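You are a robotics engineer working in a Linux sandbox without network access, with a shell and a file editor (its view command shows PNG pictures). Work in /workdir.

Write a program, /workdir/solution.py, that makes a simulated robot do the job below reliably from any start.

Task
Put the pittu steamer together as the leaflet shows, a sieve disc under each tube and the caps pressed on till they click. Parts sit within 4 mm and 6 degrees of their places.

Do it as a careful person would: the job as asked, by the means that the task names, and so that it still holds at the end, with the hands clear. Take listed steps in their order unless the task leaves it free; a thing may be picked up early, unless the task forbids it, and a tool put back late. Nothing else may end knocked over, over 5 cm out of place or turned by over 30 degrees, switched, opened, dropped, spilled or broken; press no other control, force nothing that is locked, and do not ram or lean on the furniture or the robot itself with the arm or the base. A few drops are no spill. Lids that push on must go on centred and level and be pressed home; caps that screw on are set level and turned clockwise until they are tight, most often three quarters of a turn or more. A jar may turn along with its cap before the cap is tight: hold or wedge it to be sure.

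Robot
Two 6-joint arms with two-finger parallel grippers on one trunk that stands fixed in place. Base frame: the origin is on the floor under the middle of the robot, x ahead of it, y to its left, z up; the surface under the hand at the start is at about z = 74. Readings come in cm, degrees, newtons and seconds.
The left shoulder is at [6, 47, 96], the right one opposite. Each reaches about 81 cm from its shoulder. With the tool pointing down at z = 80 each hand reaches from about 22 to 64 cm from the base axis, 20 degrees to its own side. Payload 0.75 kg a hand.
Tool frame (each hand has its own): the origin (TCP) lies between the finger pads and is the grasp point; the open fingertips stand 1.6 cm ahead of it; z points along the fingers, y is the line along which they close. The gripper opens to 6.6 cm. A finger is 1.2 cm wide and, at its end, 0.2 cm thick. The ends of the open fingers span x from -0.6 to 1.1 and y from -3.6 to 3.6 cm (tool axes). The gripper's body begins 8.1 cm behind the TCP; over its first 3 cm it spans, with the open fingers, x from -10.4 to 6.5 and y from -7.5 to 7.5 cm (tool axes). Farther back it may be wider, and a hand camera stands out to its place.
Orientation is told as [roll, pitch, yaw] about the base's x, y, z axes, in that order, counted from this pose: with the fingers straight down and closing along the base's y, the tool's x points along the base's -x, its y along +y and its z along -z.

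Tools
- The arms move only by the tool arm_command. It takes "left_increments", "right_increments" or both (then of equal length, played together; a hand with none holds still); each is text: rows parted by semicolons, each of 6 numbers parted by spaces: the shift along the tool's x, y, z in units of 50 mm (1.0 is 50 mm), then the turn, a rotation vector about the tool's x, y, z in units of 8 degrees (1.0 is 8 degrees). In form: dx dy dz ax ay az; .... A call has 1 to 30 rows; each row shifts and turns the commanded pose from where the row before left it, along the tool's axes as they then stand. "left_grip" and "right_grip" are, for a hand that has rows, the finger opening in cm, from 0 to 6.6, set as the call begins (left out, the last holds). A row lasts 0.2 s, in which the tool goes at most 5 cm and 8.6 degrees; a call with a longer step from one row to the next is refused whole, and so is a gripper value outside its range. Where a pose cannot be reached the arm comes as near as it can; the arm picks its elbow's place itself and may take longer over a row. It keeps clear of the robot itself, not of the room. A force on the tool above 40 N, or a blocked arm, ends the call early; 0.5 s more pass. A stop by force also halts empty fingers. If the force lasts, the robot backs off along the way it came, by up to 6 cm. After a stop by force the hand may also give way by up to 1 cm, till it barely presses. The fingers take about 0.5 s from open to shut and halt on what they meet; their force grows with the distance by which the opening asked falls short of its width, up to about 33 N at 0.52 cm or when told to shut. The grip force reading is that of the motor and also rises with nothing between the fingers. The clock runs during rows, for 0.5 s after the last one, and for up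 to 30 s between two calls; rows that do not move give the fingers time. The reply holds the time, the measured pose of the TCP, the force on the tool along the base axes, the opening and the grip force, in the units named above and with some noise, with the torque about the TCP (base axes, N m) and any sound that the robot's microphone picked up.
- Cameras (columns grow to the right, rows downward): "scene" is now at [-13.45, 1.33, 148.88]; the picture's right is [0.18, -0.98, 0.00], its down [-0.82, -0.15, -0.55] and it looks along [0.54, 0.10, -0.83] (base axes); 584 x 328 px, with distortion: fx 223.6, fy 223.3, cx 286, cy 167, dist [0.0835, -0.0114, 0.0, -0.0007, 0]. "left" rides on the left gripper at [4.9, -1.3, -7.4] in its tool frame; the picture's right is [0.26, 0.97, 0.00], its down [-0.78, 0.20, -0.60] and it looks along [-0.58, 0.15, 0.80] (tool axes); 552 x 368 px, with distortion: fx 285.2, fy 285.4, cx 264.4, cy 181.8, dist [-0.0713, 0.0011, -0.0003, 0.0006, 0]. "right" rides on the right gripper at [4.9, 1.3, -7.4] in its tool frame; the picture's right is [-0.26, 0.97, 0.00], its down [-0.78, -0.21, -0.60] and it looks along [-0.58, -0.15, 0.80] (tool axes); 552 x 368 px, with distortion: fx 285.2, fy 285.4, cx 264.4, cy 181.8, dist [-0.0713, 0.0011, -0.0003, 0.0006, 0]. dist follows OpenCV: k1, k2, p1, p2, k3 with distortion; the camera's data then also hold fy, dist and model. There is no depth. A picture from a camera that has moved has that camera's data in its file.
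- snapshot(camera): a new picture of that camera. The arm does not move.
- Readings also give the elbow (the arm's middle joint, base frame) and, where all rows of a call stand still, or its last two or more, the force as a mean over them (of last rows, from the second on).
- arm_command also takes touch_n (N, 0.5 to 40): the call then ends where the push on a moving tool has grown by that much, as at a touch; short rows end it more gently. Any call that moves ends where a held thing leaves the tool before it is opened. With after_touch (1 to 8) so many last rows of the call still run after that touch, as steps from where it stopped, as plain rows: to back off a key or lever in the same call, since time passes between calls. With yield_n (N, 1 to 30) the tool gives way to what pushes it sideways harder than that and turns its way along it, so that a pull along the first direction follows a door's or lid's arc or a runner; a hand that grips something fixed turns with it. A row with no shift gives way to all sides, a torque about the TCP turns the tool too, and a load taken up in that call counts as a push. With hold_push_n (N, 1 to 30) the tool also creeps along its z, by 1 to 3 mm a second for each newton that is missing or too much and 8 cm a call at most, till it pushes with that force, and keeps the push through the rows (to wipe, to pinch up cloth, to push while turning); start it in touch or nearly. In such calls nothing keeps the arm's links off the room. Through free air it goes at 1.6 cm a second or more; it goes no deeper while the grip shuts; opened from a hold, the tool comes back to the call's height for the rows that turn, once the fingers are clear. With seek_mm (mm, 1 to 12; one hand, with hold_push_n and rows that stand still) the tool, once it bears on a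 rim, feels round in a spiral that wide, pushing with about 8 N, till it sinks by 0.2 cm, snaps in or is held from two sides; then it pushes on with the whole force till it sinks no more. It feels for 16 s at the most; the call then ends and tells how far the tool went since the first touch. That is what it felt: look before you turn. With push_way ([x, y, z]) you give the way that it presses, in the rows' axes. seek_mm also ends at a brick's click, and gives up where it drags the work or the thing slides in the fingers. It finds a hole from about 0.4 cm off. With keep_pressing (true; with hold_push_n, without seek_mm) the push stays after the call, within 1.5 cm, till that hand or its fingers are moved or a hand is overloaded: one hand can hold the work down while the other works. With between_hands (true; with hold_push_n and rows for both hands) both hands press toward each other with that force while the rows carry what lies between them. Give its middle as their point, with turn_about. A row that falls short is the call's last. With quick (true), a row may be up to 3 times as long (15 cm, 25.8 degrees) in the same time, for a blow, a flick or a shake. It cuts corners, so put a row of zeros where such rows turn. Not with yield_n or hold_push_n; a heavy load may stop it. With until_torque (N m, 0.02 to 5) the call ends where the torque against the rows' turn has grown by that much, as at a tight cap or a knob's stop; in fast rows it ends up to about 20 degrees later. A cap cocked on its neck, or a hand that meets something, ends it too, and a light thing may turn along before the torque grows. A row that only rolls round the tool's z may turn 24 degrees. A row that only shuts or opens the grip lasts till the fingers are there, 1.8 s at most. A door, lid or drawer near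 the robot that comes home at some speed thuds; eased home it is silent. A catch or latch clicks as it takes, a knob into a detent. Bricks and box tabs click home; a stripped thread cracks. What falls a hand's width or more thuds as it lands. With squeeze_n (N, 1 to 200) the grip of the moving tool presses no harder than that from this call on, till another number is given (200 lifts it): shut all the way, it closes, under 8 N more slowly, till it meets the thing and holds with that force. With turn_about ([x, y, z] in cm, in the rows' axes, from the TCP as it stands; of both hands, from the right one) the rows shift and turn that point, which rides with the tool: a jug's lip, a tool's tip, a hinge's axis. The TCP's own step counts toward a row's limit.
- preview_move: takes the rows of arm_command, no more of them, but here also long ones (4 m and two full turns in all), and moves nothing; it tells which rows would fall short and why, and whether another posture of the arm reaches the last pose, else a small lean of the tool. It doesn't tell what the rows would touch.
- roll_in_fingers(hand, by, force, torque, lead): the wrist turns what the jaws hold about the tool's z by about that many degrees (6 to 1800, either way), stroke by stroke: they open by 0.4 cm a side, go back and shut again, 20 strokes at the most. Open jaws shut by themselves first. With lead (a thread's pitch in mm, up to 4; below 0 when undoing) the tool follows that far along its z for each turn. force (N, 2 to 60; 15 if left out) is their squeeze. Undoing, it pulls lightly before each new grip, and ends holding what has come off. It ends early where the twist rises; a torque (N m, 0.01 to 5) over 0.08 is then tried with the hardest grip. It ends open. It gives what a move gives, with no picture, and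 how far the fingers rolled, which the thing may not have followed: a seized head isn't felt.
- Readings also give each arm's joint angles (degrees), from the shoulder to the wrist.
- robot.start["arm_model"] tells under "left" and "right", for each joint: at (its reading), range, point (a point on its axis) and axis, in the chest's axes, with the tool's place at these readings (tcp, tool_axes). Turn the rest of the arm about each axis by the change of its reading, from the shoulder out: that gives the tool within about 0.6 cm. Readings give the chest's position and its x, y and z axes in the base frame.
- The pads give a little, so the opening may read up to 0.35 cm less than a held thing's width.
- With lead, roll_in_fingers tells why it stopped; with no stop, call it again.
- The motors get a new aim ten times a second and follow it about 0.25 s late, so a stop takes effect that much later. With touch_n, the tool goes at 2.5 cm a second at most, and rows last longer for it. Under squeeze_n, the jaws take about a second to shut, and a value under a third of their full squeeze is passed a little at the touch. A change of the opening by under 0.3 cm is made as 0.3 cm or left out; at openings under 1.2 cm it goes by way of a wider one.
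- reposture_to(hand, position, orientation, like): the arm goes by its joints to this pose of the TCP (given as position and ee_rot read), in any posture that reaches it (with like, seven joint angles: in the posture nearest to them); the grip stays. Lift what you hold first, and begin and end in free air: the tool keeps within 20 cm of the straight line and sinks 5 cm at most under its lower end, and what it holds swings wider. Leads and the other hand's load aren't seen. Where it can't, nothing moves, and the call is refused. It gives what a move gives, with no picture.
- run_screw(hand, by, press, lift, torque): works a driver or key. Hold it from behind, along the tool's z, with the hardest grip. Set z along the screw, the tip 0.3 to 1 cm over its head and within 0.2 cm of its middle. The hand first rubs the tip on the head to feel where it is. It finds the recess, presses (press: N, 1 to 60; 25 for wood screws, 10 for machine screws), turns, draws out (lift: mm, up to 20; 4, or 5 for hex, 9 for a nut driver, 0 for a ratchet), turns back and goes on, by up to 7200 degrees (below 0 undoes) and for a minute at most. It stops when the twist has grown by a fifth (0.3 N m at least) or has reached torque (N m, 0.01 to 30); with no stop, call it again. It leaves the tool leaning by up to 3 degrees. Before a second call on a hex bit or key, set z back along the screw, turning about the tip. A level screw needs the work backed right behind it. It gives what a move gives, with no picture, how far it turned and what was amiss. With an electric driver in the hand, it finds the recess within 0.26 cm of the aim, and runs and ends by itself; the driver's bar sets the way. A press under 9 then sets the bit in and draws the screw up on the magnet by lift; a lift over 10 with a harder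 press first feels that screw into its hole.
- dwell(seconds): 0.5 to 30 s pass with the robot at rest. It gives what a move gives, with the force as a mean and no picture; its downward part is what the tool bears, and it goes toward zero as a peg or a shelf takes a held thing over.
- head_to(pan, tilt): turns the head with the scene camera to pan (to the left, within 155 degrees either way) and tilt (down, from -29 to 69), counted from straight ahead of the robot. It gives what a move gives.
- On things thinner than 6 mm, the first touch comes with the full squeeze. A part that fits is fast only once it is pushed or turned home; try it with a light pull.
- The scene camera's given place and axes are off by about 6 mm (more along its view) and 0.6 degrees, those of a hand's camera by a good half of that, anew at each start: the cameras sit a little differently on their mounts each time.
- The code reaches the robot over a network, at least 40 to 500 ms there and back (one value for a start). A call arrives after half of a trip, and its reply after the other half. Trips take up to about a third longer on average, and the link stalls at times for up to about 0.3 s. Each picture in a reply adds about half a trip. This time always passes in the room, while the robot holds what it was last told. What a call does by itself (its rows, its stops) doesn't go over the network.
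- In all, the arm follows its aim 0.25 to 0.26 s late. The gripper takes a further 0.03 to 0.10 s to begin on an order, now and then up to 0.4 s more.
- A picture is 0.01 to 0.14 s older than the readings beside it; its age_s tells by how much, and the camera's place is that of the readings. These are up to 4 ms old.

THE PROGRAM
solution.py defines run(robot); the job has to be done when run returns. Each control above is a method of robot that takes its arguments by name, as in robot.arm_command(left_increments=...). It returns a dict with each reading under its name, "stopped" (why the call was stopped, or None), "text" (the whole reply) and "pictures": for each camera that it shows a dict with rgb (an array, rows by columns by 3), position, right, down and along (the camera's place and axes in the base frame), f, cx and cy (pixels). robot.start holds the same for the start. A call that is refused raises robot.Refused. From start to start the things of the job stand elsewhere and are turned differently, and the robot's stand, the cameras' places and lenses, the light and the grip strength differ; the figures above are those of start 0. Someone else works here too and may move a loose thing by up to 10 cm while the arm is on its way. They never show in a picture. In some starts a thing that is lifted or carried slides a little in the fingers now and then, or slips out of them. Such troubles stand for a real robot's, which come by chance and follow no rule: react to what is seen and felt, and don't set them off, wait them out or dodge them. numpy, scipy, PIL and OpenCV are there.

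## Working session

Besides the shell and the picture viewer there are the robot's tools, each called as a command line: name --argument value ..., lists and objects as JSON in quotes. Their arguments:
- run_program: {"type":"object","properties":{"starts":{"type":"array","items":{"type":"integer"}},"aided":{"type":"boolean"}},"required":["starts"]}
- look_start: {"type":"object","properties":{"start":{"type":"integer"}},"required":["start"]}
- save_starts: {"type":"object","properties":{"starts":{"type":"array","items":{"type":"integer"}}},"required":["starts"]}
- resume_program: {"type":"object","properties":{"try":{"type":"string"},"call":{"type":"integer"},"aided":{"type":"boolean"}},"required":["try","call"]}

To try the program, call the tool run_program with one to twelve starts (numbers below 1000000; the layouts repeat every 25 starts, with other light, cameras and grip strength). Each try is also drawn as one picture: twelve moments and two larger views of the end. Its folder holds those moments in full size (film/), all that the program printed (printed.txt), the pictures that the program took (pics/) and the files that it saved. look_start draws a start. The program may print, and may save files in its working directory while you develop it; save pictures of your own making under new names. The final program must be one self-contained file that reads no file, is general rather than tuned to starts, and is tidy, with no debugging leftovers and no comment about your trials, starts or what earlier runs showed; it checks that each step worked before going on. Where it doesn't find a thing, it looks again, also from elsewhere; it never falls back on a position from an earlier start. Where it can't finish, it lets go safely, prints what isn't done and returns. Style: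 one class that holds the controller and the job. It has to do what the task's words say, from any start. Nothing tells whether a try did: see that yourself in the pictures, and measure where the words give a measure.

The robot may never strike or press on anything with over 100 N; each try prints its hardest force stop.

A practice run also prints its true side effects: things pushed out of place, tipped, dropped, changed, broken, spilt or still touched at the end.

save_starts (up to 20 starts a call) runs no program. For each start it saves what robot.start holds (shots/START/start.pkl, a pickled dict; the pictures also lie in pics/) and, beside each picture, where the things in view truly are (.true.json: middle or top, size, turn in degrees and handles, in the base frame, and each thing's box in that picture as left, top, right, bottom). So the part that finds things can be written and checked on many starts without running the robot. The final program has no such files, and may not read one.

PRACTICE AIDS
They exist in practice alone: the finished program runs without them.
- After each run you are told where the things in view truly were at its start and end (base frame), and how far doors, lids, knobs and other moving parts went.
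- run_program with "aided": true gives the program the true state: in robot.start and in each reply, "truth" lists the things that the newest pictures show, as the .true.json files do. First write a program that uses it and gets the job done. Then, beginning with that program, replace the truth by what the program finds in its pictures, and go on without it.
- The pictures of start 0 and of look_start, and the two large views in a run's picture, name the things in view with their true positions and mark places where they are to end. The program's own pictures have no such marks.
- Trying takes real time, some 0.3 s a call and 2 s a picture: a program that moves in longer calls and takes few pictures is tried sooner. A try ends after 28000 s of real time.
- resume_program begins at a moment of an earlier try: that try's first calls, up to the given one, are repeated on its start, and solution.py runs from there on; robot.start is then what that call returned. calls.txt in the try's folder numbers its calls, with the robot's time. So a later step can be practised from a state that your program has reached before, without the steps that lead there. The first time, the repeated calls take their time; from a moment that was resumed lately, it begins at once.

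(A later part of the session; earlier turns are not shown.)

run_program --starts '[50,55,56,57,60,62,64,66,67,68,73,74]' --aided true

```text
start 50: the program ran to its end; ended at 290 s after 146 calls; force stops 0; side effects: none; picture: runs/019_start50/film.png
truly, at the start (base frame, cm): steamer pot middle [42.7, 12.3, 78.4], turned 88.0 degrees; steamer lid middle [54.1, 33.3, 77.0], turned 175.0 degrees; valve weight middle [39.6, 30.1, 75.2], turned 85.0 degrees; sieve disc middle [28.7, -4.8, 75.2], turned 174.0 degrees; pittu tube middle [60.1, 12.7, 80.2], turned -156.0 degrees; sieve disc middle [58.0, -25.6, 75.2], turned -60.0 degrees; pittu tube middle [57.6, -3.3, 80.2], turned 174.0 degrees; sieve disc middle [29.4, -26.9, 75.2], turned -120.0 degrees; pittu tube middle [56.0, -15.5, 80.2], turned 51.0 degrees; tube cap middle [46.5, -4.8, 75.7], turned 79.0 degrees; tube cap middle [38.2, -7.0, 75.7], turned 86.0 degrees; tube cap middle [39.9, -16.0, 75.7], turned 33.0 degrees; brass cockerel middle [36.0, -32.9, 77.4], turned -90.0 degrees; ribbed stem middle [34.0, -40.0, 76.1], turned 90.0 degrees; five-armed crown middle [49.1, -41.5, 75.1], turned -90.0 degrees; bulbous stem middle [34.0, -47.0, 76.8], turned 90.0 degrees
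truly, at the end (base frame, cm): steamer pot middle [42.7, 12.3, 78.4], turned 88.0 degrees; steamer lid middle [42.8, 12.3, 85.0], turned 148.0 degrees; valve weight middle [42.8, 12.3, 88.0], turned 69.0 degrees; sieve disc middle [36.3, -1.0, 75.2], turned -12.0 degrees; pittu tube middle [60.1, 12.7, 80.2], turned -156.0 degrees; sieve disc middle [58.0, -25.6, 75.2], turned -60.0 degrees; pittu tube middle [57.6, -3.3, 80.2], turned 174.0 degrees; sieve disc middle [29.4, -26.9, 75.2], turned -120.0 degrees; pittu tube middle [56.0, -15.5, 80.2], turned 51.0 degrees; tube cap middle [46.5, -4.8, 75.7], turned 79.0 degrees; tube cap middle [38.2, -7.0, 75.7], turned 86.0 degrees; tube cap middle [39.9, -16.0, 75.7], turned 33.0 degrees; brass cockerel middle [36.0, -32.9, 77.4], turned -90.0 degrees; ribbed stem middle [34.0, -40.0, 76.1], turned 90.0 degrees; bulbous stem middle [34.0, -47.0, 76.8], turned 90.0 degrees; five-armed crown middle [49.1, -41.5, 75.1], turned -90.0 degrees
solution.py", line 1496, in find_all
    s.survey((0,0,0,0)); raise KeyError('stop')
                         ^^^^^^^^^^^^^^^^^^^^^^
KeyError: 'stop'

cpu 39

start 55: the program ran to its end; ended at 788 s after 416 calls; force stops 0; side effects: none; picture: runs/019_start55/film.png
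truly, at the start (base frame, cm): steamer pot middle [43.7, 27.0, 78.4], turned 91.0 degrees; steamer lid middle [47.8, 48.4, 77.0], turned -170.0 degrees; valve weight middle [28.5, 37.1, 75.2], turned 54.0 degrees; sieve disc middle [58.4, 25.0, 75.2], turned -66.0 degrees; pittu tube middle [28.6, 11.8, 80.2], turned -63.0 degrees; sieve disc middle [36.1, -6.6, 75.2], turned 161.0 degrees; pittu tube middle [43.4, 10.4, 80.2], turned -53.0 degrees; sieve disc middle [54.4, 2.0, 75.2], turned 162.0 degrees; pittu tube middle [62.7, -15.5, 80.2], turned 116.0 degrees; tube cap middle [56.0, -5.9, 75.7], turned -93.0 degrees; tube cap middle [45.1, 0.7, 75.7], turned 94.0 degrees; tube cap middle [48.4, -9.8, 75.7], turned 88.0 degrees; brass cockerel middle [36.0, -17.9, 77.4], turned -90.0 degrees; ribbed stem middle [34.0, -25.0, 76.1], turned 90.0 degrees; five-armed crown middle [49.1, -26.5, 75.1], turned -90.0 degrees; bulbous stem middle [34.0, -32.0, 76.8], turned 90.0 degrees
truly, at the end (base frame, cm): steamer pot middle [40.2, 24.3, 78.4], turned 92.0 degrees; steamer lid middle [40.0, 24.2, 85.0], turned 176.0 degrees; valve weight middle [40.0, 24.2, 88.0], turned 43.0 degrees; pittu tube middle [39.7, 19.1, 89.6], turned -46.0 degrees; pittu tube middle [44.6, 26.5, 89.6], turned -37.0 degrees; pittu tube middle [35.8, 27.0, 89.6], turned 168.0 degrees; tube cap middle [35.8, 27.0, 96.4], turned -67.0 degrees; tube cap middle [44.6, 26.4, 96.4], turned 116.0 degrees; tube cap middle [39.7, 19.1, 96.4], turned 117.0 degrees; lamp foot middle [44.0, -46.0, 83.1], turned 90.0 degrees; bulbous stem middle [34.0, -32.0, 76.8], turned 90.0 degrees; oil cup middle [34.0, -60.0, 75.1], turned 90.0 degrees; oil cup middle [44.4, -60.0, 75.1], turned 90.0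 degrees; ribbed stem middle [34.0, -25.0, 76.1], turned 90.0 degrees; oil cup middle [39.2, -67.6, 75.1], turned 90.0 degrees; oil cup middle [54.8, -60.0, 75.1], turned 90.0 degrees
done
cpu 99

start 56: the program ran to its end; ended at 487 s after 252 calls; force stops 0; side effects: none; picture: runs/019_start56/film.png
truly, at the start (base frame, cm): steamer pot middle [44.0, 9.5, 78.4], turned 90.0 degrees; steamer lid middle [47.4, 36.2, 77.0], turned 160.0 degrees; valve weight middle [31.6, 21.5, 75.2], turned -98.0 degrees; sieve disc middle [37.7, -4.7, 75.2], turned 110.0 degrees; pittu tube middle [60.6, 6.4, 80.2], turned 162.0 degrees; sieve disc middle [30.2, 13.4, 75.2], turned -91.0 degrees; pittu tube middle [47.7, -27.2, 80.2], turned -111.0 degrees; sieve disc middle [32.1, -23.8, 75.2], turned 72.0 degrees; pittu tube middle [25.6, -4.0, 80.2], turned 32.0 degrees; tube cap middle [42.0, -14.4, 75.7], turned -45.0 degrees; tube cap middle [61.1, -8.6, 75.7], turned -42.0 degrees; tube cap middle [52.0, -12.9, 75.7], turned -177.0 degrees; brass cockerel middle [36.0, -32.9, 77.4], turned -90.0 degrees; ribbed stem middle [34.0, -40.0, 76.1], turned 90.0 degrees; bulbous stem middle [34.0, -47.0, 76.8], turned 90.0 degrees; five-armed crown middle [49.1, -41.5, 75.1], turned -90.0 degrees
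truly, at the end (base frame, cm): steamer pot middle [44.0, 9.5, 78.4], turned 90.0 degrees; steamer lid middle [43.9, 9.4, 85.0], turned 144.0 degrees; valve weight middle [44.0, 9.4, 88.0], turned -68.0 degrees; sieve disc middle [41.8, 14.0, 84.4], turned 141.0 degrees; pittu tube middle [49.4, 38.7, 76.7], turned -178.0 degrees; sieve disc middle [49.0, 8.9, 84.4], turned -79.0 degrees; pittu tube middle [47.7, -27.2, 80.2], turned -111.0 degrees; sieve disc middle [41.0, 5.3, 84.4], turned 86.0 degrees; pittu tube middle [25.6, -4.0, 80.2], turned 32.0 degrees; tube cap middle [42.0, -14.4, 75.7], turned -45.0 degrees; tube cap middle [61.1, -8.6, 75.7], turned -42.0 degrees; tube cap middle [52.0, -12.9, 75.7], turned -177.0 degrees; brass cockerel middle [36.0, -32.9, 77.4], turned -90.0 degrees; ribbed stem middle [34.0, -40.0, 76.1], turned 90.0 degrees; bulbous stem middle [34.0, -47.0, 76.8], turned 90.0 degrees; five-armed crown middle [49.1, -41.5, 75.1], turned -90.0 degrees
solution.py", line 1496, in find_all
    s.survey((0,0,0,0)); raise KeyError('stop')
                         ^^^^^^^^^^^^^^^^^^^^^^
KeyError: 'stop'

cpu 80

start 57: the program ran to its end; ended at 813 s after 424 calls; force stops 0; side effects: steamer cap0 on the floor; picture: runs/019_start57/film.png
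truly, at the start (base frame, cm): steamer pot middle [42.4, 9.1, 78.4], turned 87.0 degrees; steamer lid middle [50.1, 30.7, 77.0], turned -7.0 degrees; valve weight middle [59.4, 17.4, 75.2], turned 60.0 degrees; sieve disc middle [27.3, 0.7, 75.2], turned 59.0 degrees; pittu tube middle [59.9, 3.6, 80.2], turned -69.0 degrees; sieve disc middle [33.7, -15.8, 75.2], turned -168.0 degrees; pittu tube middle [60.1, -14.0, 80.2], turned 1.0 degrees; sieve disc middle [41.8, -21.2, 75.2], turned -180.0 degrees; pittu tube middle [72.8, -21.7, 80.2], turned 46.0 degrees; tube cap middle [35.4, -7.3, 75.7], turned 99.0 degrees; tube cap middle [48.6, -10.3, 75.7], turned 109.0 degrees; tube cap middle [51.3, -26.5, 75.7], turned 163.0 degrees; brass cockerel middle [36.0, -32.9, 77.4], turned -90.0 degrees; ribbed stem middle [34.0, -40.0, 76.1], turned 90.0 degrees; five-armed crown middle [49.1, -41.5, 75.1], turned -90.0 degrees; bulbous stem middle [34.0, -47.0, 76.8], turned 90.0 degrees
truly, at the end (base frame, cm): steamer pot middle [42.4, 9.1, 78.4], turned 87.0 degrees; steamer lid middle [42.4, 9.1, 85.0], turned -65.0 degrees; valve weight middle [42.4, 9.1, 88.0], turned 41.0 degrees; pittu tube middle [47.0, 11.3, 89.6], turned -73.0 degrees; pittu tube middle [42.0, 4.0, 89.6], turned 49.0 degrees; pittu tube middle [38.2, 12.0, 89.6], turned 92.0 degrees; tube cap middle [48.6, -10.3, 75.7], turned 109.0 degrees; tube cap middle [51.3, -26.5, 75.7], turned 163.0 degrees; brass cockerel middle [36.0, -32.9, 77.4], turned -90.0 degrees; ribbed stem middle [34.0, -40.0, 76.1], turned 90.0 degrees; bulbous stem middle [34.0, -47.0, 76.8], turned 90.0 degrees; five-armed crown middle [49.1, -41.5, 75.1], turned -90.0 degrees
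solution.py", line 1496, in find_all
    s.survey((0,0,0,0)); raise KeyError('stop')
                         ^^^^^^^^^^^^^^^^^^^^^^
KeyError: 'stop'

cpu 104

start 60: the program ran to its end; ended at 550 s after 285 calls; force stops 0; side effects: none; picture: runs/019_start60/film.png
truly, at the start (base frame, cm): steamer pot middle [41.6, 21.6, 78.4], turned 87.0 degrees; steamer lid middle [56.1, 45.0, 77.0], turned -162.0 degrees; valve weight middle [40.2, 36.5, 75.2], turned -179.0 degrees; sieve disc middle [59.3, -13.2, 75.2], turned 145.0 degrees; pittu tube middle [53.4, -1.6, 80.2], turned 151.0 degrees; sieve disc middle [29.0, -15.4, 75.2], turned -102.0 degrees; pittu tube middle [63.1, 7.5, 80.2], turned -138.0 degrees; sieve disc middle [42.8, 0.3, 75.2], turned -74.0 degrees; pittu tube middle [61.8, -3.7, 80.2], turned -10.0 degrees; tube cap middle [61.3, 23.8, 75.7], turned -63.0 degrees; tube cap middle [29.7, 4.7, 75.7], turned -157.0 degrees; tube cap middle [46.0, -13.1, 75.7], turned 60.0 degrees; brass cockerel middle [36.0, -22.9, 77.4], turned -90.0 degrees; ribbed stem middle [34.0, -30.0, 76.1], turned 90.0 degrees; five-armed crown middle [49.1, -31.5, 75.1], turned -90.0 degrees; bulbous stem middle [34.0, -37.0, 76.8], turned 90.0 degrees
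truly, at the end (base frame, cm): steamer pot middle [41.6, 21.6, 78.4], turned 87.0 degrees; steamer lid middle [41.7, 21.5, 85.0], turned 166.0 degrees; valve weight middle [41.7, 21.6, 88.0], turned -152.0 degrees; sieve disc middle [37.9, 25.1, 84.4], turned -169.0 degrees; pittu tube middle [49.8, 36.5, 76.7], turned 147.0 degrees; sieve disc middle [40.4, 16.5, 84.4], turned -102.0 degrees; pittu tube middle [63.1, 7.5, 80.2], turned -138.0 degrees; sieve disc middle [46.6, 23.0, 84.4], turned -37.0 degrees; pittu tube middle [61.8, -3.7, 80.2], turned -10.0 degrees; tube cap middle [61.3, 23.8, 75.7], turned -63.0 degrees; tube cap middle [29.7, 4.7, 75.7], turned -157.0 degrees; tube cap middle [46.0, -13.1, 75.7], turned 60.0 degrees; ribbed stem middle [34.0, -30.0, 76.1], turned 90.0 degrees; bulbous stem middle [34.0, -37.0, 76.8], turned 90.0 degrees; brass cockerel middle [36.0, -22.9, 77.4], turned -90.0 degrees; five-armed crown middle [49.1, -31.5, 75.1], turned -90.0 degrees
solution.py", line 1496, in find_all
    s.survey((0,0,0,0)); raise KeyError('stop')
                         ^^^^^^^^^^^^^^^^^^^^^^
KeyError: 'stop'

cpu 82

start 62: the program ran to its end; ended at 534 s after 269 calls; force stops 0; side effects: none; picture: runs/019_start62/film.png
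truly, at the start (base frame, cm): steamer pot middle [45.8, 11.0, 78.4], turned 93.0 degrees; steamer lid middle [42.5, 33.7, 77.0], turned 164.0 degrees; valve weight middle [28.9, 14.5, 75.2], turned 72.0 degrees; sieve disc middle [28.7, 1.5, 75.2], turned 110.0 degrees; pittu tube middle [57.6, -27.0, 80.2], turned -111.0 degrees; sieve disc middle [31.3, -13.5, 75.2], turned -12.0 degrees; pittu tube middle [63.2, 6.2, 80.2], turned -26.0 degrees; sieve disc middle [39.4, -14.1, 75.2], turned 167.0 degrees; pittu tube middle [56.2, -7.8, 80.2], turned 24.0 degrees; tube cap middle [39.2, -5.0, 75.7], turned 70.0 degrees; tube cap middle [55.4, -18.7, 75.7], turned 85.0 degrees; tube cap middle [41.6, -23.5, 75.7], turned -52.0 degrees; brass cockerel middle [36.0, -32.9, 77.4], turned -90.0 degrees; ribbed stem middle [34.0, -40.0, 76.1], turned 90.0 degrees; five-armed crown middle [49.1, -41.5, 75.1], turned -90.0 degrees; bulbous stem middle [34.0, -47.0, 76.8], turned 90.0 degrees
truly, at the end (base frame, cm): steamer pot middle [45.8, 11.0, 78.4], turned 93.0 degrees; steamer lid middle [45.7, 11.1, 85.0], turned 157.0 degrees; valve weight middle [45.6, 11.1, 88.0], turned 84.0 degrees; sieve disc middle [50.8, 11.6, 84.4], turned 150.0 degrees; pittu tube middle [57.6, -27.0, 80.2], turned -111.0 degrees; sieve disc middle [43.6, 6.4, 84.4], turned -34.0 degrees; pittu tube middle [57.3, 23.9, 76.7], turned -45.0 degrees; sieve disc middle [42.6, 15.2, 84.4], turned -152.0 degrees; pittu tube middle [56.2, -7.8, 80.2], turned 24.0 degrees; tube cap middle [39.2, -5.0, 75.7], turned 70.0 degrees; tube cap middle [55.4, -18.7, 75.7], turned 85.0 degrees; tube cap middle [41.6, -23.5, 75.7], turned -52.0 degrees; brass cockerel middle [36.0, -32.9, 77.4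], turned -90.0 degrees; ribbed stem middle [34.0, -40.0, 76.1], turned 90.0 degrees; bulbous stem middle [34.0, -47.0, 76.8], turned 90.0 degrees; five-armed crown middle [49.1, -41.5, 75.1], turned -90.0 degrees
solution.py", line 1496, in find_all
    s.survey((0,0,0,0)); raise KeyError('stop')
                         ^^^^^^^^^^^^^^^^^^^^^^
KeyError: 'stop'

cpu 80

start 64: the program ran to its end; ended at 394 s after 226 calls; force stops 0; side effects: none; picture: runs/019_start64/film.png
truly, at the start (base frame, cm): steamer pot middle [38.0, 25.2, 78.4], turned 98.0 degrees; steamer lid middle [50.3, 47.4, 77.0], turned -87.0 degrees; valve weight middle [30.4, 51.1, 75.2], turned 71.0 degrees; sieve disc middle [32.6, 10.1, 75.2], turned 101.0 degrees; pittu tube middle [58.8, 11.4, 80.2], turned 6.0 degrees; sieve disc middle [27.3, -2.2, 75.2], turned -155.0 degrees; pittu tube middle [60.1, 2.9, 80.2], turned -175.0 degrees; sieve disc middle [35.7, 1.6, 75.2], turned 113.0 degrees; pittu tube middle [66.5, -12.1, 80.2], turned 132.0 degrees; tube cap middle [54.1, 20.4, 75.7], turned 90.0 degrees; tube cap middle [51.0, 2.1, 75.7], turned -51.0 degrees; tube cap middle [55.7, -9.8, 75.7], turned 90.0 degrees; brass cockerel middle [36.0, -17.9, 77.4], turned -90.0 degrees; ribbed stem middle [34.0, -25.0, 76.1], turned 90.0 degrees; bulbous stem middle [34.0, -32.0, 76.8], turned 90.0 degrees; five-armed crown middle [49.1, -26.5, 75.1], turned -90.0 degrees
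truly, at the end (base frame, cm): steamer pot middle [38.0, 25.2, 78.4], turned 98.0 degrees; steamer lid middle [38.0, 25.2, 85.0], turned -77.0 degrees; valve weight middle [38.0, 25.2, 88.0], turned 26.0 degrees; sieve disc middle [34.5, 28.8, 84.4], turned 138.0 degrees; pittu tube middle [20.0, -6.3, 76.6], turned 0.0 degrees; sieve disc middle [36.5, 20.4, 84.4], turned -144.0 degrees; pittu tube middle [60.1, 2.9, 80.2], turned -175.0 degrees; sieve disc middle [42.9, 26.4, 84.4], turned 156.0 degrees; pittu tube middle [66.5, -12.1, 80.2], turned 132.0 degrees; tube cap middle [54.1, 20.4, 75.7], turned 90.0 degrees; tube cap middle [51.0, 2.1, 75.7], turned -51.0 degrees; tube cap middle [55.7, -9.8, 75.7], turned 90.0 degrees; bulbous stem middle [34.0, -32.0, 76.8], turned 90.0 degrees; ribbed stem middle [34.0, -25.0, 76.1], turned 90.0 degrees; brass cockerel middle [36.0, -17.9, 77.4], turned -90.0 degrees; lamp foot middle [44.0, -46.0, 83.1], turned 90.0 degrees
solution.py", line 1496, in find_all
    s.survey((0,0,0,0)); raise KeyError('stop')
                         ^^^^^^^^^^^^^^^^^^^^^^
KeyError: 'stop'

cpu 56

start 66: the program ran to its end; ended at 625 s after 295 calls; force stops 0; side effects: none; picture: runs/019_start66/film.png
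truly, at the start (base frame, cm): steamer pot middle [41.9, 10.7, 78.4], turned 80.0 degrees; steamer lid middle [50.6, 34.4, 77.0], turned -18.0 degrees; valve weight middle [29.7, 30.7, 75.2], turned -113.0 degrees; sieve disc middle [26.0, -14.2, 75.2], turned 171.0 degrees; pittu tube middle [59.8, 4.8, 80.2], turned 71.0 degrees; sieve disc middle [36.5, -7.9, 75.2], turned 50.0 degrees; pittu tube middle [48.7, -6.5, 80.2], turned 6.0 degrees; sieve disc middle [42.7, -20.9, 75.2], turned 168.0 degrees; pittu tube middle [64.2, -19.3, 80.2], turned 21.0 degrees; tube cap middle [59.1, 17.5, 75.7], turned -83.0 degrees; tube cap middle [51.5, -19.6, 75.7], turned -5.0 degrees; tube cap middle [58.4, -5.2, 75.7], turned -129.0 degrees; brass cockerel middle [36.0, -32.9, 77.4], turned -90.0 degrees; ribbed stem middle [34.0, -40.0, 76.1], turned 90.0 degrees; five-armed crown middle [49.1, -41.5, 75.1], turned -90.0 degrees; bulbous stem middle [34.0, -47.0, 76.8], turned 90.0 degrees
truly, at the end (base frame, cm): steamer pot middle [41.8, 10.6, 78.4], turned 80.0 degrees; steamer lid middle [41.7, 10.7, 85.0], turned -65.0 degrees; valve weight middle [41.7, 10.7, 88.0], turned -125.0 degrees; sieve disc middle [37.5, 13.7, 84.4], turned -134.0 degrees; pittu tube middle [59.8, 4.8, 80.2], turned 71.0 degrees; sieve disc middle [41.2, 5.5, 84.4], turned 51.0 degrees; pittu tube middle [37.0, -10.6, 76.7], turned 5.0 degrees; sieve disc middle [46.4, 12.7, 84.4], turned -111.0 degrees; pittu tube middle [64.2, -19.3, 80.2], turned 21.0 degrees; tube cap middle [59.1, 17.5, 75.7], turned -83.0 degrees; tube cap middle [51.5, -19.6, 75.7], turned -5.0 degrees; tube cap middle [58.4, -5.2, 75.7], turned -129.0 degrees; brass cockerel middle [36.0, -32.9, 77.4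], turned -90.0 degrees; ribbed stem middle [34.0, -40.0, 76.1], turned 90.0 degrees; bulbous stem middle [34.0, -47.0, 76.8], turned 90.0 degrees; five-armed crown middle [49.1, -41.5, 75.1], turned -90.0 degrees
solution.py", line 1496, in find_all
    s.survey((0,0,0,0)); raise KeyError('stop')
                         ^^^^^^^^^^^^^^^^^^^^^^
KeyError: 'stop'

cpu 90

start 67: the program ran to its end; ended at 1014 s after 444 calls; force stops 0; side effects: none; picture: runs/019_start67/film.png
truly, at the start (base frame, cm): steamer pot middle [47.3, 20.6, 78.4], turned 84.0 degrees; steamer lid middle [47.0, 44.2, 77.0], turned 76.0 degrees; valve weight middle [31.3, 33.1, 75.2], turned 31.0 degrees; sieve disc middle [30.5, -0.8, 75.2], turned 109.0 degrees; pittu tube middle [51.9, -7.5, 80.2], turned -5.0 degrees; sieve disc middle [30.8, 13.8, 75.2], turned 140.0 degrees; pittu tube middle [62.7, -15.0, 80.2], turned 17.0 degrees; sieve disc middle [26.7, -14.5, 75.2], turned -60.0 degrees; pittu tube middle [39.5, 4.1, 80.2], turned -177.0 degrees; tube cap middle [43.5, -16.9, 75.7], turned -82.0 degrees; tube cap middle [62.0, 1.1, 75.7], turned 134.0 degrees; tube cap middle [49.5, 5.5, 75.7], turned -169.0 degrees; brass cockerel middle [36.0, -22.9, 77.4], turned -90.0 degrees; ribbed stem middle [34.0, -30.0, 76.1], turned 90.0 degrees; five-armed crown middle [49.1, -31.5, 75.1], turned -90.0 degrees; bulbous stem middle [34.0, -37.0, 76.8], turned 90.0 degrees
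truly, at the end (base frame, cm): steamer pot middle [47.3, 20.6, 78.4], turned 84.0 degrees; steamer lid middle [47.2, 20.6, 85.0], turned 48.0 degrees; valve weight middle [47.2, 20.6, 88.0], turned 27.0 degrees; pittu tube middle [46.1, 15.6, 89.6], turned 24.0 degrees; pittu tube middle [43.4, 24.1, 89.6], turned 64.0 degrees; pittu tube middle [52.1, 22.2, 89.6], turned -153.0 degrees; tube cap middle [46.1, 15.6, 96.4], turned -47.0 degrees; tube cap middle [43.4, 24.1, 96.4], turned 152.0 degrees; tube cap middle [52.1, 22.2, 96.4], turned -154.0 degrees; bulbous stem middle [34.0, -37.0, 76.8], turned 90.0 degrees; lamp foot middle [44.0, -51.0, 83.1], turned 90.0 degrees; ribbed stem middle [34.0, -30.0, 76.1], turned 90.0 degrees; oil cup middle [34.0, -65.0, 75.1], turned 90.0 degrees; oil cup middle [44.4, -65.0, 75.1], turned 90.0 degrees; brass cockerel middle [36.0, -22.9, 77.4], turned -90.0 degrees; five-armed crown middle [49.1, -31.5, 75.1], turned -90.0 degrees
done
cpu 149

start 68: the program ran to its end; ended at 520 s after 217 calls; force stops 0; side effects: none; picture: runs/019_start68/film.png
truly, at the start (base frame, cm): steamer pot middle [43.4, 9.1, 78.4], turned 90.0 degrees; steamer lid middle [49.3, 31.9, 77.0], turned -170.0 degrees; valve weight middle [26.3, 20.1, 75.2], turned -144.0 degrees; sieve disc middle [57.4, 17.3, 75.2], turned 80.0 degrees; pittu tube middle [61.7, 5.2, 80.2], turned 37.0 degrees; sieve disc middle [31.6, -5.5, 75.2], turned 92.0 degrees; pittu tube middle [60.1, -23.4, 80.2], turned 168.0 degrees; sieve disc middle [34.6, -16.3, 75.2], turned 155.0 degrees; pittu tube middle [51.7, -13.4, 80.2], turned -113.0 degrees; tube cap middle [39.7, -6.6, 75.7], turned 116.0 degrees; tube cap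 middle [45.9, -23.9, 75.7], turned 5.0 degrees; brass cockerel middle [36.0, -32.9, 77.4], turned -90.0 degrees; ribbed stem middle [34.0, -40.0, 76.1], turned 90.0 degrees
truly, at the end (base frame, cm): steamer pot middle [43.4, 9.1, 78.4], turned 90.0 degrees; steamer lid middle [43.3, 9.2, 85.0], turned 164.0 degrees; valve weight middle [43.3, 9.2, 88.0], turned -136.0 degrees; pittu tube middle [61.7, 5.2, 80.2], turned 37.0 degrees; sieve disc middle [36.4, -0.6, 75.2], turned 102.0 degrees; pittu tube middle [60.1, -23.4, 80.2], turned 168.0 degrees; sieve disc middle [37.8, -2.6, 76.4], turned -152.0 degrees; pittu tube middle [51.7, -13.4, 80.2], turned -113.0 degrees; tube cap middle [39.7, -6.6, 75.7], turned 116.0 degrees; tube cap middle [61.2, -14.9, 75.7], turned 165.0 degrees; tube cap middle [45.9, -23.9, 75.7], turned 5.0 degrees; brass cockerel middle [36.0, -32.9, 77.4], turned -90.0 degrees; ribbed stem middle [34.0, -40.0, 76.1], turned 90.0 degrees; bulbous stem middle [34.0, -47.0, 76.8], turned 90.0 degrees; five-armed crown middle [49.1, -41.5, 75.1], turned -90.0 degrees
solution.py", line 1496, in find_all
    s.survey((0,0,0,0)); raise KeyError('stop')
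                         ^^^^^^^^^^^^^^^^^^^^^^
KeyError: 'stop'

cpu 128

start 73: the program ran to its end; ended at 1108 s after 529 calls; force stops 0; side effects: none; picture: runs/019_start73/film.png
truly, at the start (base frame, cm): steamer pot middle [49.0, 14.5, 78.4], turned 90.0 degrees; steamer lid middle [57.0, 36.1, 77.0], turned -73.0 degrees; valve weight middle [28.2, 21.6, 75.2], turned -156.0 degrees; sieve disc middle [52.0, -10.9, 75.2], turned -170.0 degrees; pittu tube middle [64.8, 9.1, 80.2], turned -75.0 degrees; sieve disc middle [59.0, 0.8, 75.2], turned 81.0 degrees; pittu tube middle [56.0, -23.4, 80.2], turned 97.0 degrees; sieve disc middle [50.7, -3.8, 75.2], turned -6.0 degrees; pittu tube middle [30.7, -7.8, 80.2], turned 152.0 degrees; tube cap middle [68.5, -16.2, 75.7], turned 0.0 degrees; tube cap middle [41.2, -7.4, 75.7], turned -106.0 degrees; tube cap middle [64.8, -6.5, 75.7], turned -87.0 degrees; brass cockerel middle [41.0, -27.9, 77.4], turned -90.0 degrees; ribbed stem middle [39.0, -35.0, 76.1], turned 90.0 degrees; bulbous stem middle [39.0, -42.0, 76.8], turned 90.0 degrees; five-armed crown middle [54.1, -36.5, 75.1], turned -90.0 degrees
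truly, at the end (base frame, cm): steamer pot middle [49.1, 14.5, 78.4], turned 90.0 degrees; steamer lid middle [49.1, 14.4, 85.0], turned -83.0 degrees; pittu tube middle [64.8, 9.1, 80.2], turned -75.0 degrees; sieve disc middle [59.0, 0.8, 75.2], turned 81.0 degrees; pittu tube middle [56.0, -23.4, 80.2], turned 97.0 degrees; sieve disc middle [34.0, 4.0, 75.2], turned 9.0 degrees; pittu tube middle [30.7, -7.8, 80.2], turned 152.0 degrees; tube cap middle [68.5, -16.2, 75.7], turned 0.0 degrees; tube cap middle [41.2, -7.4, 75.7], turned -106.0 degrees; tube cap middle [64.8, -6.5, 75.7], turned -87.0 degrees; bulbous stem middle [39.0, -42.0, 76.8], turned 90.0 degrees; brass cockerel middle [41.0, -27.9, 77.4], turned -90.0 degrees; ribbed stem middle [39.0, -35.0, 76.1], turned 90.0 degrees; lamp foot middle [49.0, -56.0, 83.1], turned 90.0 degrees; oil cup middle [39.0, -70.0, 75.1], turned 90.0 degrees; five-armed crown middle [54.1, -36.5, 75.1], turned -90.0 degrees
^^^^^^^^^^
  File "solution.py", line 1325, in insert
    raise RuntimeError(f"the {part.kind} does not go in")
RuntimeError: the disc does not go in

cpu 121

start 74: the program ran to its end; ended at 1116 s after 569 calls; force stops 0; side effects: none; picture: runs/019_start74/film.png
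truly, at the start (base frame, cm): steamer pot middle [44.0, 9.5, 78.4], turned 90.0 degrees; steamer lid middle [43.9, 33.8, 77.0], turned -8.0 degrees; valve weight middle [26.9, 8.6, 75.2], turned 103.0 degrees; sieve disc middle [53.1, -16.4, 75.2], turned 34.0 degrees; pittu tube middle [57.8, 11.4, 80.2], turned 83.0 degrees; sieve disc middle [30.9, -11.5, 75.2], turned 115.0 degrees; pittu tube middle [64.6, -10.7, 80.2], turned -40.0 degrees; sieve disc middle [52.8, -27.3, 75.2], turned -65.0 degrees; pittu tube middle [62.5, -23.1, 80.2], turned 127.0 degrees; tube cap middle [52.8, -7.7, 75.7], turned -75.0 degrees; tube cap middle [29.8, -22.3, 75.7], turned 96.0 degrees; tube cap middle [43.6, -20.9, 75.7], turned 58.0 degrees; brass cockerel middle [36.0, -32.9, 77.4], turned -90.0 degrees; ribbed stem middle [34.0, -40.0, 76.1], turned 90.0 degrees; bulbous stem middle [34.0, -47.0, 76.8], turned 90.0 degrees; five-armed crown middle [49.1, -41.5, 75.1], turned -90.0 degrees
truly, at the end (base frame, cm): steamer pot middle [44.1, 9.3, 78.4], turned 90.0 degrees; steamer lid middle [44.1, 9.2, 85.0], turned -57.0 degrees; valve weight middle [44.0, 9.2, 88.0], turned 119.0 degrees; pittu tube middle [44.3, 4.0, 89.6], turned 70.0 degrees; pittu tube middle [39.5, 11.5, 89.6], turned 4.0 degrees; pittu tube middle [48.3, 12.0, 89.6], turned -177.0 degrees; tube cap middle [39.5, 11.5, 96.4], turned -43.0 degrees; tube cap middle [44.3, 4.0, 96.4], turned 127.0 degrees; tube cap middle [48.3, 12.0, 96.4], turned 103.0 degrees; bulbous stem middle [34.0, -47.0, 76.8], turned 90.0 degrees; ribbed stem middle [34.0, -40.0, 76.1], turned 90.0 degrees; brass cockerel middle [36.0, -32.9, 77.4], turned -90.0 degrees; lamp foot middle [44.0, -61.0, 83.1],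 turned 90.0 degrees; five-armed crown middle [49.1, -41.5, 75.1], turned -90.0 degrees; oil cup middle [34.0, -75.0, 75.1], turned 90.0 degrees; oil cup middle [44.4, -75.0, 75.1], turned 90.0 degrees
done
cpu 151
```

```bash
cd /workdir && for d in runs/019_*; do echo "== $(basename $d)"; grep -E "DROP|FELL|TROUBLE|left the tool|lookfail" $d/log.txt | grep -v "TROUBLE dropped" | cut -c1-200; done
```

```text
== 019_start50
100 DROP disc [39.45  1.92 88.4 ] from pot 11.3
117 FELL disc NOT found [([36.3, -1.0, 75.2], 130), ([58.0, -25.6, 75.2], 0), ([29.4, -26.9, 75.2], 0)] pot [43.7  12.47 74.01]
== 019_start55
145 TROUBLE the disc is not where it was
== 019_start56
209 DROP tube [49.1  12.18 92.02] from pot 5.7
225 FELL tube NOT found [([49.4, 38.7, 76.7], 90), ([47.7, -27.2, 80.2], 0), ([25.6, -4.0, 80.2], 0)] pot [44.11  9.64 74.01]
== 019_start57
379 DROP cap [37.37 -0.25 99.37] from pot 10.7
397 FELL cap NOT found [([9.9, -35.7, 1.7], 0), ([48.6, -10.3, 75.7], 0), ([51.3, -26.5, 75.7], 0)] pot [42.47  9.16 73.98]
== 019_start60
 42 TROUBLE the lid is not where it was
242 DROP tube [47.48 29.57 88.11] from pot 9.8
258 FELL tube NOT found [([49.8, 36.5, 76.7], 90), ([63.1, 7.5, 80.2], 0), ([61.8, -3.7, 80.2], 0)] pot [41.76 21.65 74.01]
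== 019_start62
116 TROUBLE the disc is not where it was
225 DROP tube [53.04 18.05 88.48] from pot 10.5
242 FELL tube NOT found [([57.6, -27.0, 80.2], 0), ([57.3, 23.9, 76.7], 90), ([56.2, -7.8, 80.2], 0)] pot [45.9  10.34 74.03]
== 019_start64
183 DROP tube [41.4  24.85 91.94] from pot 3.8
199 FELL tube NOT found [([20.0, -6.3, 76.6], 90), ([60.1, 2.9, 80.2], 0), ([66.5, -12.1, 80.2], 0)] pot [37.86 26.36 74.01]
== 019_start66
252 DROP tube [37.64  0.75 88.02] from pot 11.4
268 FELL tube NOT found [([59.8, 4.8, 80.2], 0), ([37.0, -10.6, 76.7], 90), ([64.2, -19.3, 80.2], 0)] pot [42.56 11.02 74.02]
== 019_start67
 49 DROP lid [46.76 41.43 86.32] from pot 20.8
 59 FELL lid found [([47.1, 41.4, 77.0], 0)] pot [47.03 20.64 74.02]
== 019_start68
105 DROP disc [37.87 -0.95 87.56] from pot 12.1
117 FELL disc found [([57.4, 17.3, 75.2], 0), ([36.3, -0.7, 75.2], 0), ([34.6, -16.3, 75.2], 0)] pot [44.56  9.11 74.02]
130 DROP disc [56.36 13.66 87.99] from pot 12.6
140 FELL disc found [([55.1, 13.5, 75.2], 0), ([36.3, -0.7, 75.2], 0), ([34.6, -16.3, 75.2], 0)] pot [44.57  9.11 74.02]
172 DROP disc [35.11 -2.19 88.27] from pot 14.8
190 FELL disc NOT found [([36.4, -0.6, 75.2], 0), ([37.8, -2.6, 76.4], 39)] pot [44.62  9.18 74.04]
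== 019_start73
160 TROUBLE the disc does not sit in its place
255 TROUBLE the disc does not go in
321 TROUBLE the disc does not go in
386 TROUBLE the disc does not go in
459 TROUBLE the disc does not go in
529 TROUBLE the disc does not go in
== 019_start74
 42 TROUBLE the lid is not where it was
 62 DROP lid [35.88 24.61 86.49] from pot 17.0
 72 FELL lid found [([34.4, 25.1, 77.0], 0)] pot [44.65 10.06 74.02]
```

```bash
cd /workdir && awk '$1>=60 && $1<=176' runs/019_start73/log.txt | grep -vE " try |travel" | cut -c1-215 | awk '$1>=118 || $2=="plan" || $2=="seated"'
```

```text
 61 seated True False [ 0.02  0.01 -0.02] 0.22
 61 plan valve cost=1.5 hand=left tilt=0.0 take=0.0 put=0.0 source=[28.5 21.5 74. ] target=[49.3 14.4 86.8] final=True cpu 18
106 seated True False [ 0.06 -0.05 -0.2 ] 0.33
106 plan disc cost=6.1 hand=right tilt=0.0 take=0.0 put=0.0 source=[ 52.3 -10.9  74. ] target=[34.  2. 74.] final=False cpu 47
121 fit disc 1.00/0.2 disc 1.00/0.6 cap 0.92/0.2
121   true pot[49.0, 14.5, 78.4] t0/0 e[ 0.24 -0.09  0.02] disc*[33.7, 2.3, 77.7] t0/0 e[ 0.42 -0.01 -0.13] in[ 0.33 -0.02  2.66]
122 down [0.03 0.09 0.19] [0.7, 1.3, 1.9]
125 fit disc 1.00/0.4 disc 1.00/0.9 cap 0.98/0.4
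125   true pot[49.0, 14.5, 78.4] t0/0 e[ 0.29 -0.1   0.02]
125 plan disc cost=2.8 hand=left tilt=5.0 take=0.0 put=15.0 source=[34.   2.1 74. ] target=[54.4 15.1 83.2] final=True cpu 51
131 fit disc 1.00/1.0 cap 1.00/0.2 cap 0.91/0.9
131   true pot[49.0, 14.5, 78.4] t0/0 e[ 0.27 -0.09  0.02]
133 fit disc 0.99/0.8 cap 0.87/0.9
133   true pot[49.0, 14.5, 78.4] t0/0 e[ 0.27 -0.08  0.02]
134 pickmiss [ 0.14 -0.22  0.26]
135 pickmiss [-0.01 -0.04 -0.13]
136 grip disc 1.04 33.1 [0.32 0.76 0.18 0.13 0.11 0.22] [0.26 0.71 0.35 0.11 0.1  0.27]
138 fit disc 0.88/0.6 cap 0.82/0.5
138   true pot[49.0, 14.5, 78.4] t0/0 e[ 0.27 -0.08  0.02] disc*[33.5, 2.4, 77.4] t1/0 e[ 0.34 -0.06 -0.11] in[0.37 0.01 2.39]
138 sight 0.71 [-3.   6.5  6. ]
141 fit lid 0.85/0.3 valve 0.90/0.3 disc 0.88/0.6 disc 1.00/0.5
141   true pot[49.0, 14.5, 78.4] t0/0 e[ 0.26 -0.06  0.03] disc*[53.3, 22.0, 92.2] t1/1 e[ 0.28  0.02 -0.01] in[0.36 0.   2.39]
144 lower 2.5 [ 0.01 -0.02  0.18] [9.8, -6.2, -1.1]
145 fit lid 0.55/0.2 valve 1.00/0.3 disc 0.92/0.3 disc 0.82/0.6 disc 1.00/0.6 tube 0.66/0.2
145   true pot[49.0, 14.5, 78.4] t0/0 e[ 0.26 -0.07  0.02] disc*[54.0, 15.1, 87.2] t1/1 e[ 0.31 -0.03 -0.15] in[0.38 0.01 2.46]
146 lower 1.3 [-0.08  0.03  0.04] [-9.5, 5.8, -0.2]
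147 lower 0.05 [0.01 0.01 0.31] [0.8, -0.7, 2.4]
150 lower 2.5 [ 0.25 -0.19  0.19] [9.1, -6.8, 0.0]
151 fit lid 0.44/0.2 valve 0.14/0.2 disc 0.97/0.3 disc 0.77/0.6 disc 1.00/0.6 tube 0.75/0.2
151 fit disc 1.00/0.3 disc 0.77/0.6 disc 1.00/0.6 tube 0.74/0.2
151   true pot[49.0, 14.5, 78.4] t0/0 e[ 0.26 -0.08  0.02] disc*[54.2, 15.0, 87.2] t1/1 e[ 0.35 -0.08 -0.07] in[ 0.38 -0.    2.39]
152 lower 2.3 [-0.12  0.01 -0.35] [7.9, -5.4, -1.3]
153 lower 2.3 [-0.09  0.09 -0.09] [-9.9, 6.3, -1.4]
154 lower 2.3 [-0.01  0.02  0.04] [4.1, -3.8, -2.4]
155 lower 1.3 [-0.01  0.01 -0.08] [-6.3, 4.6, 1.1]
156 lower 0.05 [ 0.19 -0.12  0.24] [0.6, -0.5, 2.0]
159 fit lid 0.64/0.3 valve 1.00/0.3 disc 1.00/0.5 disc 0.61/0.7 disc 0.98/0.4 tube 0.72/0.5
159   true pot[49.0, 14.5, 78.4] t0/0 e[ 0.28 -0.09  0.01] disc[54.2, 15.0, 84.4] t0/1 e[ 0.54  0.3  -0.17]
159 seated True False [ 0.42  0.18 -0.16] 1.24
159 MISHAP the disc does not sit in its place
160 TROUBLE the disc does not sit in its place
160 plan disc cost=7.0 hand=right tilt=10.0 take=0.0 put=0.0 source=[51.  -3.7 74. ] target=[34.  4. 74.] final=False cpu 71
165 fit disc 1.00/1.0 disc 1.00/0.9 tube 0.92/0.2 cap 0.95/0.3
165   true pot[49.0, 14.5, 78.4] t0/0 e[ 0.28 -0.09  0.01] disc[54.2, 15.0, 84.4] t0/1 e[ 0.55  0.3  -0.16]
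167 fit disc 1.00/0.8 disc 1.00/0.8
167   true pot[49.0, 14.5, 78.4] t0/0 e[ 0.28 -0.09  0.01] disc[54.2, 15.0, 84.4] t0/1 e[ 0.55  0.31 -0.16]
168 pickmiss [0.1  0.07 0.02]
169 grip disc 1.06 32.7 [0.31 0.72 0.2  0.12 0.11 0.17] [0.26 0.71 0.35 0.11 0.1  0.26]
171 fit disc 1.00/0.6 disc 1.00/0.3
171   true pot[49.0, 14.5, 78.4] t0/0 e[ 0.28 -0.09  0.01] disc*[50.8, -3.8, 77.5] t0/1 e[ 0.32 -0.03 -0.02] in[ 0.72 -0.01  2.55] disc[54.2, 15.0, 84.4] t0/1 e[ 0.55  0.31 -0.16]
175 fit disc 1.00/0.6
175   true pot[49.0, 14.5, 78.4] t0/0 e[ 0.28 -0.09  0.01] disc*[33.7, 4.0, 77.4] t1/1 e[ 0.35 -0.11 -0.12] in[ 0.71 -0.01  2.55] disc[54.2, 15.0, 84.4] t0/1 e[ 0.55  0.31 -0.16]
176 down [0.15 0.25 0.33] [0.3, 1.6, 1.9]
```

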